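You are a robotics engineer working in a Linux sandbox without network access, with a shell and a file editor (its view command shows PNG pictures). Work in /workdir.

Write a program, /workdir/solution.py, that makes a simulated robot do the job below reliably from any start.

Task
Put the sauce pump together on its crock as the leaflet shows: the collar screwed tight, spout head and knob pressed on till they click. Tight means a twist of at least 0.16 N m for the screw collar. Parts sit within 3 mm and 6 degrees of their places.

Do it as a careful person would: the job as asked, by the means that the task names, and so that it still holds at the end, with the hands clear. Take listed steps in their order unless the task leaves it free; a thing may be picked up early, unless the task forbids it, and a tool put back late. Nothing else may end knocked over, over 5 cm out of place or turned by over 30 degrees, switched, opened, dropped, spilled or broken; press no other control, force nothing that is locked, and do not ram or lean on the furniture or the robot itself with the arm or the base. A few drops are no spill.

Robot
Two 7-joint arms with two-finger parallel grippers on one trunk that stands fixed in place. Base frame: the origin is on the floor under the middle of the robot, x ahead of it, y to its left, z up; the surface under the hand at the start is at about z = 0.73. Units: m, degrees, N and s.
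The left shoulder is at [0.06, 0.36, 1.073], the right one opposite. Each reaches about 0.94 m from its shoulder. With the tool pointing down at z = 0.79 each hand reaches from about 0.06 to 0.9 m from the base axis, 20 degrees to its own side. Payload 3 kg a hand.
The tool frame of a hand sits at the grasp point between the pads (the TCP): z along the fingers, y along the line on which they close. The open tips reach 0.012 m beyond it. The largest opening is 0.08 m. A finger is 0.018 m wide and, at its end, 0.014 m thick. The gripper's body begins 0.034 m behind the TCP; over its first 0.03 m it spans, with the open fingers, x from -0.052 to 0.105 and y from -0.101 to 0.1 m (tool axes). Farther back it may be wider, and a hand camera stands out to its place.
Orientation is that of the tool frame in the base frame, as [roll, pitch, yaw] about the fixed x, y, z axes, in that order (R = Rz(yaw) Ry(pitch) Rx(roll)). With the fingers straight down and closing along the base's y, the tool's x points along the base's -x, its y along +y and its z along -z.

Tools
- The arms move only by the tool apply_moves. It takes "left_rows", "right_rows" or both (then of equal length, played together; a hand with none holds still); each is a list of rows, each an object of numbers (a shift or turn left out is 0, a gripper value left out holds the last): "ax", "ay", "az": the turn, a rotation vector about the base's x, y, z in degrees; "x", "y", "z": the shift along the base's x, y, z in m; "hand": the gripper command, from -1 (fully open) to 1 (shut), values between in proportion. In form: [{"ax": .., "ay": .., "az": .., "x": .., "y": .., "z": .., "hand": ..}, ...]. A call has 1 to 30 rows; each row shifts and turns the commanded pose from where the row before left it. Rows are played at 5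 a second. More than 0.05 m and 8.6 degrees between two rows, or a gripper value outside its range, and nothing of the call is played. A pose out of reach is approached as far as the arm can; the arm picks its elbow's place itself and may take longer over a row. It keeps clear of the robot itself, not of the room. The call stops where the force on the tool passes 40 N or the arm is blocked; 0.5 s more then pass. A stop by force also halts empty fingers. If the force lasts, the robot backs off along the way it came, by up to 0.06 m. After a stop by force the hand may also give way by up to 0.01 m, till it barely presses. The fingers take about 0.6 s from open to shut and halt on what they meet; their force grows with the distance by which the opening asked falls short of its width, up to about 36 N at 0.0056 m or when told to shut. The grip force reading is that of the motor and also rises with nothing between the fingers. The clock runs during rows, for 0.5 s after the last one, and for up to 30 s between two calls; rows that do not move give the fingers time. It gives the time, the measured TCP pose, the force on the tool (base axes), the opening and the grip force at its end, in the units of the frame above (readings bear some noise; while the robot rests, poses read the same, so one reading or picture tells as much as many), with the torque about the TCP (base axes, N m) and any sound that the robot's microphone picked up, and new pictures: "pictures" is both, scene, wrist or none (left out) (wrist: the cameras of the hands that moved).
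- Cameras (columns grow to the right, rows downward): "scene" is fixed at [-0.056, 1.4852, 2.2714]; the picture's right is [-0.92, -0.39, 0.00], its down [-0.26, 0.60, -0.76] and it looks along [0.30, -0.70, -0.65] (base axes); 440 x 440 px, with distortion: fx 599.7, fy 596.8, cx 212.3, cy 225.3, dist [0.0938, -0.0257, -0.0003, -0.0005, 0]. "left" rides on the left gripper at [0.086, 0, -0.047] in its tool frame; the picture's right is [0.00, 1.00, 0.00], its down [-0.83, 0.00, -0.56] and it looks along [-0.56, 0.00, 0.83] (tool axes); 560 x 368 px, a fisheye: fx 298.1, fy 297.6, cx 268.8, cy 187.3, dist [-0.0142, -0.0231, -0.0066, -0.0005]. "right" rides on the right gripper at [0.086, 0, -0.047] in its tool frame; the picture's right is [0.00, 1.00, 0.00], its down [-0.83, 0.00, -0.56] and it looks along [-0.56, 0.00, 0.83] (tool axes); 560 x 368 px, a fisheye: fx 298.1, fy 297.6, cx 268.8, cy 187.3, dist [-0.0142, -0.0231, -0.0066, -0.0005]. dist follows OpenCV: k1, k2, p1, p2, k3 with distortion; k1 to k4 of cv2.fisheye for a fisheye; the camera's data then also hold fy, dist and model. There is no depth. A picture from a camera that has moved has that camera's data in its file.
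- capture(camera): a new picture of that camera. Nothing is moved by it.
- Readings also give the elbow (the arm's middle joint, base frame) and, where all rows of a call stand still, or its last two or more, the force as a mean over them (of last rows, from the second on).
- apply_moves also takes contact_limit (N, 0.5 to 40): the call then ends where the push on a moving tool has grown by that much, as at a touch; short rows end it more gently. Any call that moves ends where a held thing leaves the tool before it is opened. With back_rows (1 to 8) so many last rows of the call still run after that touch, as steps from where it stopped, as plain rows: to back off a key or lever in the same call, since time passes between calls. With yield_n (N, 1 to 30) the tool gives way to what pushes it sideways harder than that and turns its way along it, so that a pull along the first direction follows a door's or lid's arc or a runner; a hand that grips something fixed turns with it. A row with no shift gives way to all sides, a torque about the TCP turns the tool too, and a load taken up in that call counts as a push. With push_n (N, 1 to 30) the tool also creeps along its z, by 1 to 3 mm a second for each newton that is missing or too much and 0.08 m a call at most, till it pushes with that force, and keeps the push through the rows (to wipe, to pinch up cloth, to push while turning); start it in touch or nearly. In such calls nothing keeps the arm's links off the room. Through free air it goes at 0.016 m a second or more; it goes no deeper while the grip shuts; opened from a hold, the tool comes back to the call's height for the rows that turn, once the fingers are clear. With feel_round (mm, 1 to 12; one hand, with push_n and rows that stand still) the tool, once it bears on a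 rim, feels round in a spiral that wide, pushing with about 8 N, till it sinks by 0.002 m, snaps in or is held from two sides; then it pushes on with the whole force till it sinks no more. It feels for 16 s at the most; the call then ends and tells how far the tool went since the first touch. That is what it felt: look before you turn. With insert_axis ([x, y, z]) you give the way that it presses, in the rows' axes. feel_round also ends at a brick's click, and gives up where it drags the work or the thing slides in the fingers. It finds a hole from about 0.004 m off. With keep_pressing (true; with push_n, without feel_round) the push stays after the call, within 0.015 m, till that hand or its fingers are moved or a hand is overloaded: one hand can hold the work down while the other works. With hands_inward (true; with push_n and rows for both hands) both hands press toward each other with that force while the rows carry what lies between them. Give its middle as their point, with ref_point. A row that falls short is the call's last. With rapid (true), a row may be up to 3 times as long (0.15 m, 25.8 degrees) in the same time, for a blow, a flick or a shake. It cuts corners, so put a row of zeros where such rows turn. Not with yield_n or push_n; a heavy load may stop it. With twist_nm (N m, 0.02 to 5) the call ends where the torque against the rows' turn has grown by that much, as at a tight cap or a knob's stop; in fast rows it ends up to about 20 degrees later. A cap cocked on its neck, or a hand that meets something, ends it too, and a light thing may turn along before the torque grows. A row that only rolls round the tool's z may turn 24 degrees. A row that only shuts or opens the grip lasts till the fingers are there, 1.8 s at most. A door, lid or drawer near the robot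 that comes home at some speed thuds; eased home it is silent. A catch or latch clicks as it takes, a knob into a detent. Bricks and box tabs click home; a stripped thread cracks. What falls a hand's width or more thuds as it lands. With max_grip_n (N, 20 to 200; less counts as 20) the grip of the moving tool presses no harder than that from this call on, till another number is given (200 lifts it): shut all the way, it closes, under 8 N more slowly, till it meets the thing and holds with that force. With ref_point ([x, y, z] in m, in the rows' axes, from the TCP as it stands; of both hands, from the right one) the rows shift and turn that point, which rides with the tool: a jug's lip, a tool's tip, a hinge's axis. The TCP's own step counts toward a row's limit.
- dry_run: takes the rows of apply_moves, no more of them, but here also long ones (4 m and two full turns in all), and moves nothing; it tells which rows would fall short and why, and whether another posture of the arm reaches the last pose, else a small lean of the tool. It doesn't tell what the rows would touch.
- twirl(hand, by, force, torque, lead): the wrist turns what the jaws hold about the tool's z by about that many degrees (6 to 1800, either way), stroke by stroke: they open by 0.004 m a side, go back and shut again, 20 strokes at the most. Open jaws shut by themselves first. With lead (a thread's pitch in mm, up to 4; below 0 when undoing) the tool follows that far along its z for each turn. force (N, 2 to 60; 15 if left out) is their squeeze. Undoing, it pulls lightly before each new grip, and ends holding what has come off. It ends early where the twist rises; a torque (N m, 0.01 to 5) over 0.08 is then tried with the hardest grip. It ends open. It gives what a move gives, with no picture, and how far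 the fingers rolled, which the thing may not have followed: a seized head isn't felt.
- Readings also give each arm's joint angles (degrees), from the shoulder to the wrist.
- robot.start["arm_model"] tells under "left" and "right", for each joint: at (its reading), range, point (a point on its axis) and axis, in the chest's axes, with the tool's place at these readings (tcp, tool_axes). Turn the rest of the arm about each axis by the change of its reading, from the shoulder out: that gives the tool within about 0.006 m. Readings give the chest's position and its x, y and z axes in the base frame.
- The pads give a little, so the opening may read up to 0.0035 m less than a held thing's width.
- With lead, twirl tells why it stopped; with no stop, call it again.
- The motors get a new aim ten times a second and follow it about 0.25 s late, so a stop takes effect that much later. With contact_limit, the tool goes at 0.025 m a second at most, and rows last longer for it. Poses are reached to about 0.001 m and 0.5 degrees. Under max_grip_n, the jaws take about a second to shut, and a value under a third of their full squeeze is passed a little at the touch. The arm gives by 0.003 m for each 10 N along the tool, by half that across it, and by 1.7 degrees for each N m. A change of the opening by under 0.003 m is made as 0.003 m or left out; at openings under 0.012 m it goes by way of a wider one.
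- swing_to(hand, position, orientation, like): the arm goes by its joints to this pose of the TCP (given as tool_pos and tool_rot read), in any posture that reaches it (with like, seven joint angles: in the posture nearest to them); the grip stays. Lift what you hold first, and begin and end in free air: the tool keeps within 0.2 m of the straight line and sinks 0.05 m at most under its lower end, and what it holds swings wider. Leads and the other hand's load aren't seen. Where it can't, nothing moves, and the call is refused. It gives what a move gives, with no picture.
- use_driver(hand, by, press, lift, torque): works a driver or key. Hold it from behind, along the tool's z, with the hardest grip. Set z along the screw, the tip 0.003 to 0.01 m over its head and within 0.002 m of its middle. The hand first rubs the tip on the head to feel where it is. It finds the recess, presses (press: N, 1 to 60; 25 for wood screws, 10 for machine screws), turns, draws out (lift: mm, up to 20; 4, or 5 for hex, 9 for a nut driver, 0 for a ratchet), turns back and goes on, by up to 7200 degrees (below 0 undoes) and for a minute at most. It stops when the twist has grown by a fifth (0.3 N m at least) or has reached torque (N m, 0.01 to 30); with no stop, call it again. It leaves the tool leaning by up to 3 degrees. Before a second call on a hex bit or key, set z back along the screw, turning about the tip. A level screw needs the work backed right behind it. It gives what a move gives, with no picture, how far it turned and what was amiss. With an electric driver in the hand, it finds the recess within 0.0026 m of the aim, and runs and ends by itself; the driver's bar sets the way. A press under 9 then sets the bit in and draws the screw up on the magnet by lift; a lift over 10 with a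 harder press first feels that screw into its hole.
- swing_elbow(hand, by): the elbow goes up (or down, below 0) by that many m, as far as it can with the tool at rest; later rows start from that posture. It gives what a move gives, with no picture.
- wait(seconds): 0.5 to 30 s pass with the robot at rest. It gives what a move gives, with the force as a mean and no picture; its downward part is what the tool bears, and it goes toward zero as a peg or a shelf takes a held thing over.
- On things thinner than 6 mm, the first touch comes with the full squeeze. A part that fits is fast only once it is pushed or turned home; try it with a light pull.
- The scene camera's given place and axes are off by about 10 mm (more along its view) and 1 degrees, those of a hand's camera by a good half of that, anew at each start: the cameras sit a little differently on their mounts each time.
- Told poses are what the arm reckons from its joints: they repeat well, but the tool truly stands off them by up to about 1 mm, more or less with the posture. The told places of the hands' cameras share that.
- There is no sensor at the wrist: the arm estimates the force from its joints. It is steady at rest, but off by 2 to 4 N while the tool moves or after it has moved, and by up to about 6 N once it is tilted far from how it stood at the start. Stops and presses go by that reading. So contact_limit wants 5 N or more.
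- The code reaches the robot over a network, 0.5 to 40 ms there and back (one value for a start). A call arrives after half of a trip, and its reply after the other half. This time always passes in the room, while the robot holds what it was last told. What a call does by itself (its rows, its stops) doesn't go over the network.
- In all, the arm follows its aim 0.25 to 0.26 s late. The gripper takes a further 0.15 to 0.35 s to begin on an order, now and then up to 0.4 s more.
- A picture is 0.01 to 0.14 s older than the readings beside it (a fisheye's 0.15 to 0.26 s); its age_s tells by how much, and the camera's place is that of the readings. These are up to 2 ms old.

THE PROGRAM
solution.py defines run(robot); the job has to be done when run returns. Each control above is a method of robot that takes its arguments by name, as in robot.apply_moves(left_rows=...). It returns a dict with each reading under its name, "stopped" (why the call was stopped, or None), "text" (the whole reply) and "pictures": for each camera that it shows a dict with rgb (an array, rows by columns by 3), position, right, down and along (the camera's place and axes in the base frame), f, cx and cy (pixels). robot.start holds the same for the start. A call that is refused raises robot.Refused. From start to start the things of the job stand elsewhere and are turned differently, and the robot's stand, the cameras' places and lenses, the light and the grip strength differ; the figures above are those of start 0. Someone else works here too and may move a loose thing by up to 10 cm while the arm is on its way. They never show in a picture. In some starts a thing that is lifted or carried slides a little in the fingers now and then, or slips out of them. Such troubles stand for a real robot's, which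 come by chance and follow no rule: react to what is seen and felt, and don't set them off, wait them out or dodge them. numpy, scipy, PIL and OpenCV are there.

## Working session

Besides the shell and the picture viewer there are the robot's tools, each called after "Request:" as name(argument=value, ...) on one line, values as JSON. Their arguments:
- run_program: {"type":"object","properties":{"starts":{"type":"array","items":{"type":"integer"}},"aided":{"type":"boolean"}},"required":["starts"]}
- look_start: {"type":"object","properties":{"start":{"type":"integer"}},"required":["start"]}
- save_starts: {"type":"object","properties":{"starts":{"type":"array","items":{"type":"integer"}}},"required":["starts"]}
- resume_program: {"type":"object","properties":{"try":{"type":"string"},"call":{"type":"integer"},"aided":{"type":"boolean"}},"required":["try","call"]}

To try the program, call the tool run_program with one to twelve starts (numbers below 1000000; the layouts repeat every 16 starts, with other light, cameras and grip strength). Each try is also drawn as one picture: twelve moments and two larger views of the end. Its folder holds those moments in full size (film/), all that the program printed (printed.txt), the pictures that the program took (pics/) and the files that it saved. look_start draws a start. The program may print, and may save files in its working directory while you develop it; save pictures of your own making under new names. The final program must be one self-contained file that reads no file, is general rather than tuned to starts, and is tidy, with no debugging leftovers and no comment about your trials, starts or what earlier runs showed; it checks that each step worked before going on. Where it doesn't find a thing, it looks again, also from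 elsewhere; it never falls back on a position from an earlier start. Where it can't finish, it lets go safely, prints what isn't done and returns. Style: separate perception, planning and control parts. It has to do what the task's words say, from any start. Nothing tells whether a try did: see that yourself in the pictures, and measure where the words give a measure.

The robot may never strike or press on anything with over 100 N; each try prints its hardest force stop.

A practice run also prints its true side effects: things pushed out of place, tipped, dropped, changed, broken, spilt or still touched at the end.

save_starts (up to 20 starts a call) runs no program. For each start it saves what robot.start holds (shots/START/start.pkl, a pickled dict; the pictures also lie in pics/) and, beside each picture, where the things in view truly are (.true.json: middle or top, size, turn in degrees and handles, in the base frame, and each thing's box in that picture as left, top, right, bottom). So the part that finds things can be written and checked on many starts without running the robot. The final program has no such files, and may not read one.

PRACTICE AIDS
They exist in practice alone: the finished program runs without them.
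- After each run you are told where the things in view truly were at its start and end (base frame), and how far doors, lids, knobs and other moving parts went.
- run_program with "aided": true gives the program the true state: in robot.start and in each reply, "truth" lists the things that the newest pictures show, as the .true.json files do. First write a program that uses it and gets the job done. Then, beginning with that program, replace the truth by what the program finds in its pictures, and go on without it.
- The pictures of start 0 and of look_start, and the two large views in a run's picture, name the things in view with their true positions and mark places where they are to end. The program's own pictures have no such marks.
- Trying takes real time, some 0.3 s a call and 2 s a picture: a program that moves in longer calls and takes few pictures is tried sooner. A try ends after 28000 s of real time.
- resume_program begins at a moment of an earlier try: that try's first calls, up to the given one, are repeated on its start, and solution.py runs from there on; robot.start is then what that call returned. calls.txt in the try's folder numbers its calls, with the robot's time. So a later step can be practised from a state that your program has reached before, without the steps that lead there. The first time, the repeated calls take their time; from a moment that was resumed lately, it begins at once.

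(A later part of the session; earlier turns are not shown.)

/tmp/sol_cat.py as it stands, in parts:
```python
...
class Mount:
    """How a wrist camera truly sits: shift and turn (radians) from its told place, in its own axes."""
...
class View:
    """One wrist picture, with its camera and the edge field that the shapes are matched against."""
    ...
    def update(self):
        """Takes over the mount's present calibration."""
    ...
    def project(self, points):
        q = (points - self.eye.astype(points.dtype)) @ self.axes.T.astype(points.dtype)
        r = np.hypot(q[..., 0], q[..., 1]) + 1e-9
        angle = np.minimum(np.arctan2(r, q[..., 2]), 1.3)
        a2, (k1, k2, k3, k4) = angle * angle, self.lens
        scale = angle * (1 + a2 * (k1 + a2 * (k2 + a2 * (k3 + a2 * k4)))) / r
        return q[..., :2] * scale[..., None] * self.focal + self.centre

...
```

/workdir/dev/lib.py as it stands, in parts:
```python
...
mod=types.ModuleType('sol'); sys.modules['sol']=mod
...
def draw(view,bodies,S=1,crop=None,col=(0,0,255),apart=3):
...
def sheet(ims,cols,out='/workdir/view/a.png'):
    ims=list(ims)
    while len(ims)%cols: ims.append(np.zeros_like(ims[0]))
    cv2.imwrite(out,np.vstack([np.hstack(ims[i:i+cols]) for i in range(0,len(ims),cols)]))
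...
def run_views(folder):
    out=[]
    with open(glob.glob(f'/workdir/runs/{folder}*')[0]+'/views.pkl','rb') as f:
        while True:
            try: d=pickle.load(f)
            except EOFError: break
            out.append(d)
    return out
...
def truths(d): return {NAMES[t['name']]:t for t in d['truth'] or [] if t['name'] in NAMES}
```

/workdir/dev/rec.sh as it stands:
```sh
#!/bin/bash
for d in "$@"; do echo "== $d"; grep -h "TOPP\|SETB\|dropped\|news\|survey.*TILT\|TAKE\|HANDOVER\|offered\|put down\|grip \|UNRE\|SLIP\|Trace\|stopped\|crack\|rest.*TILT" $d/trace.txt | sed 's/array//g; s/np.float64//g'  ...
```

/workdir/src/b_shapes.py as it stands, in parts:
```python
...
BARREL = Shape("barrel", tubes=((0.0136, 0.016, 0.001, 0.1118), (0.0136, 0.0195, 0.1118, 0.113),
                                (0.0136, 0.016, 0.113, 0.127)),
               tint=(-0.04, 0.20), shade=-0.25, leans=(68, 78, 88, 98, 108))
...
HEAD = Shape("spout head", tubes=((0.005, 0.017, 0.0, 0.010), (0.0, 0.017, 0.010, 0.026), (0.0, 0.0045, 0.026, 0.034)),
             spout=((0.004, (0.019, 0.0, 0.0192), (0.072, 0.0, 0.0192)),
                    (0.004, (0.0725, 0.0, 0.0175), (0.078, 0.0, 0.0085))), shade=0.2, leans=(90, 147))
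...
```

Request:
run_program(starts=[8,12], aided=true)

```text
start 8: the program ran to its end; ended at 2315 s after 1024 calls; force stops 0; side effects: none; picture: runs/037_start8/film.png
truly, at the start (base frame, m): sauce crock middle [0.656, -0.032, 0.782], turned -140.0 degrees; crock lid middle [0.728, 0.134, 0.744], turned 148.0 degrees; pump barrel middle [0.79, -0.137, 0.794], turned 163.0 degrees; valve ball middle [0.532, -0.081, 0.739], turned 30.0 degrees; pump spring middle [0.605, 0.169, 0.76], turned 44.0 degrees; pump plunger middle [0.512, -0.005, 0.774], turned 42.0 degrees; screw collar middle [0.579, 0.094, 0.747], turned -85.0 degrees; spout head middle [0.684, -0.222, 0.747], turned 143.0 degrees; push knob middle [0.494, 0.182, 0.74], turned -172.0 degrees; small parts board middle [0.55, -0.188, 0.742], turned -90.0 degrees; crank grip middle [0.6, 0.325, 0.752], turned -90.0 degrees; churn crank middle [0.55, 0.435, 0.753], turned -90.0 degrees; fountain basin middle [0.73, -0.383, 0.745], turned -90.0 degrees; large tier middle [0.56, -0.397, 0.743], turned -90.0 degrees; crank nut middle [0.67, 0.325, 0.741], turned -90.0 degrees; leaflet middle [0.935, -0.069, 0.863], turned -88.0 degrees
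truly, at the end (base frame, m): sauce crock middle [0.657, -0.031, 0.782], turned -142.0 degrees; crock lid middle [0.658, -0.03, 0.842], turned 128.0 degrees; pump plunger middle [0.658, -0.03, 0.874], turned 139.0 degrees; screw collar middle [0.658, -0.03, 0.86], turned -128.0 degrees; spout head middle [0.733, 0.011, 0.742], turned -52.0 degrees; push knob middle [0.494, 0.182, 0.74], turned -172.0 degrees; tier spacer middle [0.54, -0.528, 0.738], turned -90.0 degrees; churn crank middle [0.55, 0.435, 0.753], turned -90.0 degrees; large tier middle [0.56, -0.397, 0.743], turned -90.0 degrees; tier spacer middle [0.54, -0.608, 0.738], turned -90.0 degrees; crank grip middle [0.6, 0.325, 0.752], turned -90.0 degrees; can lid middle [0.65, 0.43, 0.743], turned -90.0 degrees; churn bridge middle [0.65, 0.54, 0.737], turned 0.0 degrees
Setback: toppled on purpose
Setback: toppled on purpose
Setback: toppled on purpose
Setback: toppled on purpose
Setback: toppled on purpose
Setback: the spout head is nowhere to be seen
Setback: the spout head is nowhere to be seen
Setback: the spout head is nowhere to be seen
Setback: the spout head is nowhere to be seen
Not done: spout head, knob

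start 12: the program ran to its end; ended at 505 s after 198 calls; force stops 0; side effects: none; picture: runs/037_start12/film.png
truly, at the start (base frame, m): sauce crock middle [0.662, 0.138, 0.782], turned -27.0 degrees; crock lid middle [0.655, 0.295, 0.744], turned 105.0 degrees; pump barrel middle [0.767, 0.016, 0.794], turned -104.0 degrees; valve ball middle [0.51, 0.055, 0.739], turned -91.0 degrees; pump spring middle [0.743, -0.051, 0.76], turned -133.0 degrees; pump plunger middle [0.627, -0.085, 0.774], turned -87.0 degrees; screw collar middle [0.659, -0.011, 0.747], turned -36.0 degrees; spout head middle [0.51, 0.131, 0.747], turned -59.0 degrees; push knob middle [0.491, 0.266, 0.74], turned -36.0 degrees; large tier middle [0.56, -0.247, 0.743], turned -90.0 degrees; fountain basin middle [0.73, -0.232, 0.745], turned -90.0 degrees; small parts board middle [0.55, -0.037, 0.742], turned -90.0 degrees; tier spacer middle [0.54, -0.377, 0.738], turned -90.0 degrees; crank grip middle [0.6, 0.475, 0.752], turned -90.0 degrees; fountain base middle [0.69, -0.417, 0.772], turned -90.0 degrees; crank nut middle [0.67, 0.475, 0.741], turned -90.0 degrees
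truly, at the end (base frame, m): sauce crock middle [0.662, 0.138, 0.782], turned -27.0 degrees; crock lid middle [0.663, 0.138, 0.842], turned 89.0 degrees; pump barrel middle [0.711, 0.022, 0.767], turned 120.0 degrees; valve ball middle [0.51, 0.055, 0.739], turned -91.0 degrees; pump spring middle [0.743, -0.051, 0.76], turned -133.0 degrees; pump plunger middle [0.627, -0.085, 0.774], turned -87.0 degrees; screw collar middle [0.658, -0.012, 0.747], turned -35.0 degrees; spout head middle [0.51, 0.131, 0.747], turned -59.0 degrees; push knob middle [0.491, 0.266, 0.74], turned -36.0 degrees; tier spacer middle [0.54, -0.457, 0.738], turned -90.0 degrees; tier spacer middle [0.54, -0.377, 0.738], turned -90.0 degrees; crank grip middle [0.6, 0.475, 0.752], turned -90.0 degrees; churn crank middle [0.55, 0.585, 0.753], turned -90.0 degrees; can lid middle [0.65, 0.58, 0.743], turned -90.0 degrees; crank nut middle [0.67, 0.475, 0.741], turned -90.0 degrees; large tier middle [0.56, -0.247, 0.743], turned -90.0 degrees
Setback: toppled on purpose
Setback: there is no clear way to pick up the barrel
Setback: there is no clear way to pick up the barrel
Setback: there is no clear way to pick up the barrel
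Setback: there is no clear way to pick up the barrel
Not done: barrel, ball, spring, plunger, collar, spout head, knob
```

```bash
cd /workdir && dev/rec.sh runs/037_start8 | head -90
```

```text
== runs/037_start8
TAKE lid left -50 0 4 None
  grip 0.0389 [-0.1  0.5  0.5] [-0.4  0.   1.9]
TAKE barrel right 48 0 5 None
  grip 0.0311 [0.1 0.5 0.1] [-1.2  0.8  0.7]
TOPPLED barrel
SETBACK toppled on purpose
news [([0.65, 0.09], 0.241), ([0.76, 0.13], 0.065), ([0.36, -0.15], 0.03), ([0.83, -0.15], 0.027), ([0.38, -0.0], 0.022)]
dropped barrel [(0.65, [0.696, 0.107, 0.749], 88, -156), (0.64, [0.696, 0.107, 0.749], 88, -156), (0.51, [0.697, 0.105, 0.749], 88, -159), (0.44, [0.695, 0.11, 0.753], 93, -152)]
   survey barrel err [-1.  -0.4  1.1]  TILT 88 #107
TAKE barrel left -156 0 6 None
   rest 0.68 barrel err [-0.4 -0.9  0.9]  TILT 88 #112
   rest 0.68 barrel err [-0.1 -2.   0.7]  TILT 88 #115
  grip 0.0302 [-0.1 -0.  -0.1] [0.3 0.7 0.8]
HANDOVER (Pose(pos=([0.55, 0.  , 1.11]), yaw=-90, tilt=-44.19110346216286), Pose(pos=([ 0.54959847, -0.05339039,  1.15785478]), yaw=90.0, tilt=-44.19110346216286)) [  7.1   0.8  21.7 120.   
     offered barrel err [-1.1 -0.2 18.6]  TILT 44 #126
  grip 0.0305 [ 0.4 -0.2  0.4] [2.1 0.6 0.7]
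     put down barrel err [0.6 0.  0.8]  #140
TAKE barrel right 68 0 0 None
  grip 0.0305 [0.2 0.1 0.4] [-1.   0.2  1.1]
TAKE ball right 62 0 0 None
  grip 0.0165 [0.6 0.1 0.4] [0.4 2.2 1.5]
TAKE spring right 75 0 0 None
  grip 0.0246 [0.5 0.  0.5] [0.1 2.  0. ]
TOPPLED spring
SETBACK toppled on purpose
news [([0.69, 0.14], 0.087), ([0.83, -0.15], 0.027), ([0.36, -0.16], 0.024), ([0.38, -0.0], 0.02), ([0.34, 0.22], 0.019)]
dropped spring [(0.57, [0.685, 0.138, 0.744], 88, 1), (0.56, [0.685, 0.138, 0.744], 88, 2), (0.56, [0.685, 0.138, 0.743], 89, 2), (0.32, [0.866, -0.184, 0.754], 59, 1)]
   survey spring err [-1.3 -0.8  0.5]  TILT 90 #269
TAKE spring left 1 0 7 None
   rest 0.37 spring err [-2.5 -0.6  0.5]  TILT 90 #278
   rest 0.53 spring err [-0.6 -0.2  0. ]  TILT 90 #281
  grip 0.024 [-0.2  0.3  0. ] [ 0.3 -0.7  0.2]
HANDOVER (Pose(pos=([0.55, 0.  , 1.11]), yaw=-90, tilt=-44.262337761797255), Pose(pos=([ 0.54995138, -0.02446506,  1.12790271]), yaw=90.0, tilt=-44.262337761797255)) [  6.7   0.9  22.1 119.9
     offered spring err [-0.7 -0.8 13.3]  TILT 134 #292
  grip 0.0243 [0.7 0.2 0.9] [0.6 1.2 0.7]
     put down spring err [0.7 0.4 0.8]  TILT 180 #306
TAKE spring right 50 0 0 None
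   rest 0.55 spring err [-0.  -0.7 -0.1]  TILT 180 #313
   rest 0.61 spring err [ 1.3 -0.1 -0.8]  TILT 180 #316
  grip 0.0246 [ 0.2  0.3 -0.1] [-0.3  2.2  2.6]
TAKE plunger right 42 0 1 None
  grip 0.0113 [-0.5 -0.1 -0.2] [-0.3  4.   0.9]
TOPPLED plunger
SETBACK toppled on purpose
news [([0.65, 0.15], 0.171), ([0.83, -0.15], 0.028), ([0.36, -0.15], 0.027), ([0.38, -0.0], 0.021), ([0.36, 0.17], 0.013)]
dropped plunger [(0.5, [0.677, 0.152, 0.741], 97, 165), (0.49, [0.677, 0.15, 0.739], 100, 167), (0.44, [0.677, 0.153, 0.743], 94, 163), (0.26, [0.849, -0.168, 0.749], 81, -94)]
   survey plunge err [-0.7  0.7  0.8]  TILT 97 #386
TAKE plunger left -195 0 8 None
   rest 0.48 plunge err [1.7 4.7 0.9]  TILT 97 #391
   rest 0.72 plunge err [-0.4 -2.5  0.8]  TILT 97 #394
  grip 0.0111 [-0.1  0.3  0.4] [0.  0.4 1.4]
HANDOVER (Pose(pos=([0.55, 0.  , 1.11]), yaw=-90, tilt=-48.65865582452783), Pose(pos=([ 0.55006943, -0.03614651,  1.13461597]), yaw=90.0, tilt=-48.65865582452783)) [-14.2   1.   42.4 120.7  
     offered plunge err [-0.7 -1.3  1.7]  TILT 48 #405
  grip 0.0113 [0.5 0.3 0.4] [1.5 2.4 2. ]
     put down plunge err [0.6 0.9 1.7]  TILT 1 #419
TAKE plunger right 36 0 1 None
  grip 0.0113 [0.1 0.  0.3] [-1.7  3.2  1.7]
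TAKE collar right 72 0 0 None
  grip 0.0497 [-0.2  0.2  0. ] [-1.   1.2 -0.4]
TOPPLED collar
SETBACK toppled on purpose
news [([0.55, 0.2], 0.307), ([0.36, -0.15], 0.03), ([0.83, -0.15], 0.029), ([0.38, -0.01], 0.02)]
dropped collar [(0.7, [0.54, 0.186, 0.749], 180, -180), (0.58, [0.54, 0.186, 0.748], 1, 0), (0.32, [0.539, 0.181, 0.752], 90, 68), (0.31, [0.535, 0.183, 0.753], 90, 37)]
   survey collar err [-1.  -1.2 36.9]  TILT 180 #504
TAKE collar right 41 -5 12 None
   rest 0.79 collar err [ 1.1  0.2 36.9]  TILT 180 #508
   rest 0.67 collar err [ 1.  -0.3 36.3]  TILT 180 #511
  grip 0.0489 [-0.2  0.2 -0.5] [-0.8  1.3  3. ]
HANDOVER (Pose(pos=([0.55, 0.  , 1.11]), yaw=90, tilt=-92.54626124834772), Pose(pos=([0.54996981, 0.03020518, 1.10908332]), yaw=-90.0, tilt=-92.54626124834772)) [ -54.6   83.7   95.2  132.9 
     offered collar err [ 0.6 -1.7  1.1]  TILT 93 #522
  grip 0.0489 [-0.9 -0.2 -0.2] [-0.7 -0.2 -0.7]
     put down collar err [-0.9  0.6 -2.2]  #537
TAKE collar left -61 0 0 None
  grip 0.0489 [ 0.9 -0.4  0.1] [ 0.6 -0.7  1.2]
TAKE spout head right 63 0 7 None
  grip 0.0332 [-0.9  0.2 -0.5] [-0.4  0.9  1.3]
TOPPLED spout head
SETBACK toppled on purpose
news [([0.75, -0.01], 0.172), ([0.36, -0.15], 0.034), ([0.83, -0.15], 0.029), ([0.38, 0.0], 0.028), ([0.36, 0.16], 0.014)]
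dropped spout head [(0.28, [0.848, -0.174, 0.745], 145, 0), (0.25, [0.848, -0.14, 0.745], 147, 170), (0.24, [0.851, -0.139, 0.745], 152, 158), (0.23, [0.722, 0.007, 0.751], 92, -11)]
news []
dropped spout head []
news []
dropped spout head []
SETBACK the spout head is nowhere to be seen
news [([0.75, -0.01], 0.174), ([0.36, -0.16], 0.031), ([0.83, -0.15], 0.03), ([0.38, 0.0], 0.021)]
dropped spout head [(0.28, [0.846, -0.18, 0.745], 148, 7), (0.26, [0.853, -0.172, 0.746], 147, 9), (0.25, [0.842, -0.139, 0.75], 146, 169), (0.21, [0.724, 0.009, 0.751], 90, -4)]
news []
dropped spout head []
```

```bash
cd /workdir/dev && grep -h "TRUTH spout" ../runs/037_start8/trace.txt | head -1; grep -h "TRUTH barrel\|dropped\|TRUTH collar" ../runs/037_start12/trace.txt | head -3 | cut -c1-200; cat > live.py <<'EOF'
from lib import *
mod.trace=lambda *a:None
def surveys(run):
    """lists of 12 views that make an overview"""
    A=run_views(run); out=[]; i=0
    st=lambda d:abs(d['pos'][2]-1.0)<0.045 or d['pos'][2]>1.0
    while i+12<=len(A):
        a=[d['arm'] for d in A[i:i+12]]
        if len(set(a[:6]))==1 and len(set(a[6:]))==1 and a[0]!=a[6] and all(d['pos'][2]>.99 for d in A[i:i+12]) and abs(A[i]['pos'][1]+A[i+6]['pos'][1])<.01: out.append(A[i:i+12]); i+=12
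        else: i+=1
    return out
def load(run,k):
    S=surveys(run); M={}
    for d in S[k]: M.setdefault(d['arm'],Mount()).__dict__.update(d['mount'])
    mk=lambda d:View(d['pic'],M[d['arm']],d['pos'],d['rot'],d['width'])
    T={}
    for d in S[k]: T.update(truths(d))
    return [mk(d) for d in S[0]],[mk(d) for d in S[k]],T
def crops(new,p,n=4,h=70,bodies=()):
    vs=sorted((v for v in new if 40<v.project(p)[0]<520 and 30<v.project(p)[1]<320 and v.usable[int(v.project(p)[1]),int(v.project(p)[0])]),key=lambda v:np.linalg.norm(v.eye-p))[:n]
    return [draw(v,bodies,2,(int(v.project(p)[0])-h,int(v.project(p)[1])-h,int(v.project(p)[0])+h,int(v.project(p)[1])+h)) for v in vs]
if __name__=='__main__':
    old,new,T=load('037_start8',5); ims=crops(new,np.array(T[HEAD]['centre']),5); print(T[HEAD])
    old,new,T=load('037_start12',1); ims+=crops(new,np.array(T[BARREL]['centre']),5); print(T[BARREL])
    sheet(ims,5)
EOF
rm -f ../view/a.png; python live.py | cut -c1-300
```

```text
   TRUTH spout head [0.684, -0.222, 0.747] -> [0.733, 0.011, 0.742] tilt 90 yaw -52.0
   TRUTH barrel [0.767, 0.016, 0.794] -> [0.711, 0.022, 0.767] tilt 70 yaw 120.0
   TRUTH collar [0.659, -0.011, 0.747] -> [0.658, -0.012, 0.747] tilt 0 yaw -35.0
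dropped barrel [(0.64, [0.712, 0.022, 0.767], 70, -171), (0.54, [0.711, 0.022, 0.767], 110, 9), (0.35, [0.71, 0.023, 0.761], 76, -172), (0.28, [0.684, -0.474, 0.771], 65, 81)]
{'name': 'spout head', 'centre': [0.733, 0.011, 0.742], 'size': [0.034, 0.099, 0.035], 'yaw': -52.0, 'tilt': 90, 'foot_top_z': [0.717, 0.767]}
{'name': 'pump barrel', 'centre': [0.711, 0.022, 0.767], 'size': [0.039, 0.039, 0.127], 'yaw': 120.0, 'tilt': 70, 'foot_top_z': [0.719, 0.814]}
```

View /workdir/view/a.png

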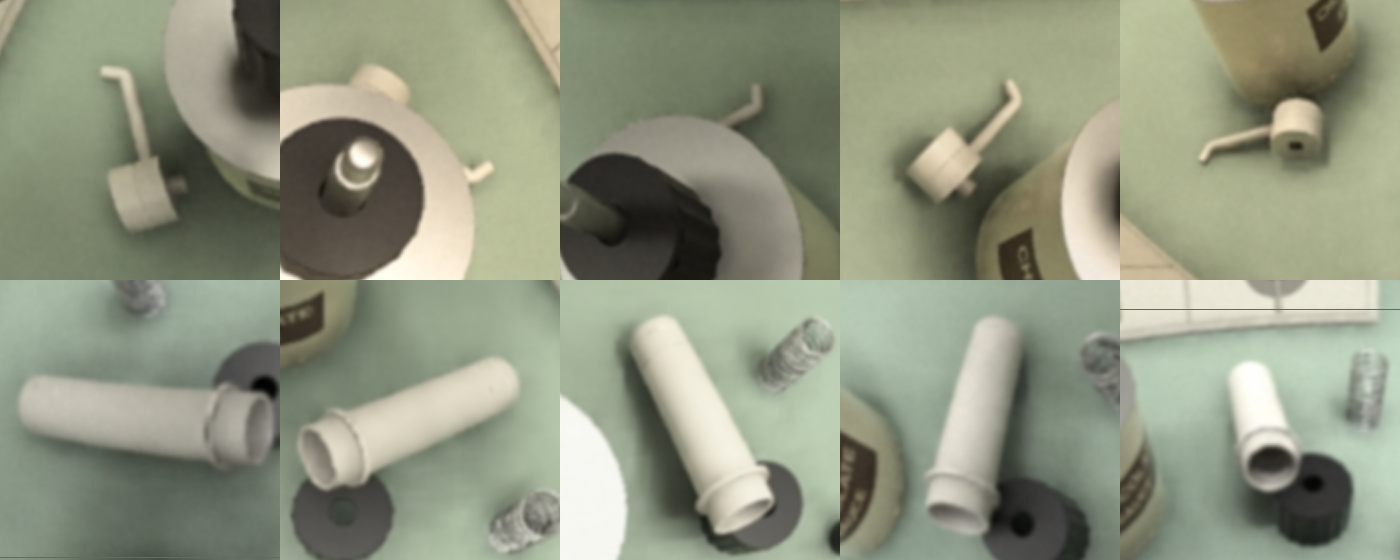

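```bash
cd /workdir; ls; ls src dev | head -100; wc -l src/*.py; cat build.sh
```

```text
__pycache__
build.sh
dev
pics
runs
shots
solution.py
src
src_backup_1420
start0
view
dev:
base.py
brief.sh
cal.py
cam.py
chk.py
crock.py
crock2.py
dims.py
e1.py
e10.py
e11.py
e12.py
e13.py
e2.py
e3.py
e4.py
e5.py
e6.py
e7.py
e8.py
e9.py
ed.py
fallen.py
handov.py
joints.py
lay.py
lib.py
live.py
meas.py
mont.py
q.py
rec.sh
sheet.py
strokes.py
sv.py
synth.py
t1.py
t10.py
t11.py
t12.py
t13.py
t14.py
t15.py
t16.py
t17.py
t18.py
t19.py
t2.py
t20.py
t21.py
t22.py
t23.py
t24.py
t25.py
t26.py
t27.py
t28.py
t29.py
t3.py
t30.py
t31.py
t32.py
t33.py
t34.py
t35.py
t36.py
t37.py
t38.py
t39.py
t4.py
t40.py
t41.py
t42.py
t43.py
t44.py
t45.py
t46.py
t47.py
t48.py
t49.py
t5.py
t50.py
t51.py
t52.py
t53.py
t54.py
t55.py
t56.py
t57.py
t58.py
t59.py
t6.py
t60.py
t61.py
t7.py
t8.py
t9.py
table.py
z_drops.py
    42 src/a_head.py
   236 src/b_shapes.py
   280 src/c_perc.py
   374 src/d_find.py
   454 src/e_plan.py
   676 src/f_ctrl.py
    57 src/y_dev.py
    26 src/z_test.py
  2145 total
#!/bin/bash
# usage: build.sh dev|final
cd /workdir
if [ "$1" = final ]; then cat src/[a-x]_*.py | grep -v '# DEV$' > solution.py; else cat src/[a-y]_*.py > solution.py; fi
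python -m py_compile solution.py && wc -l solution.py
```

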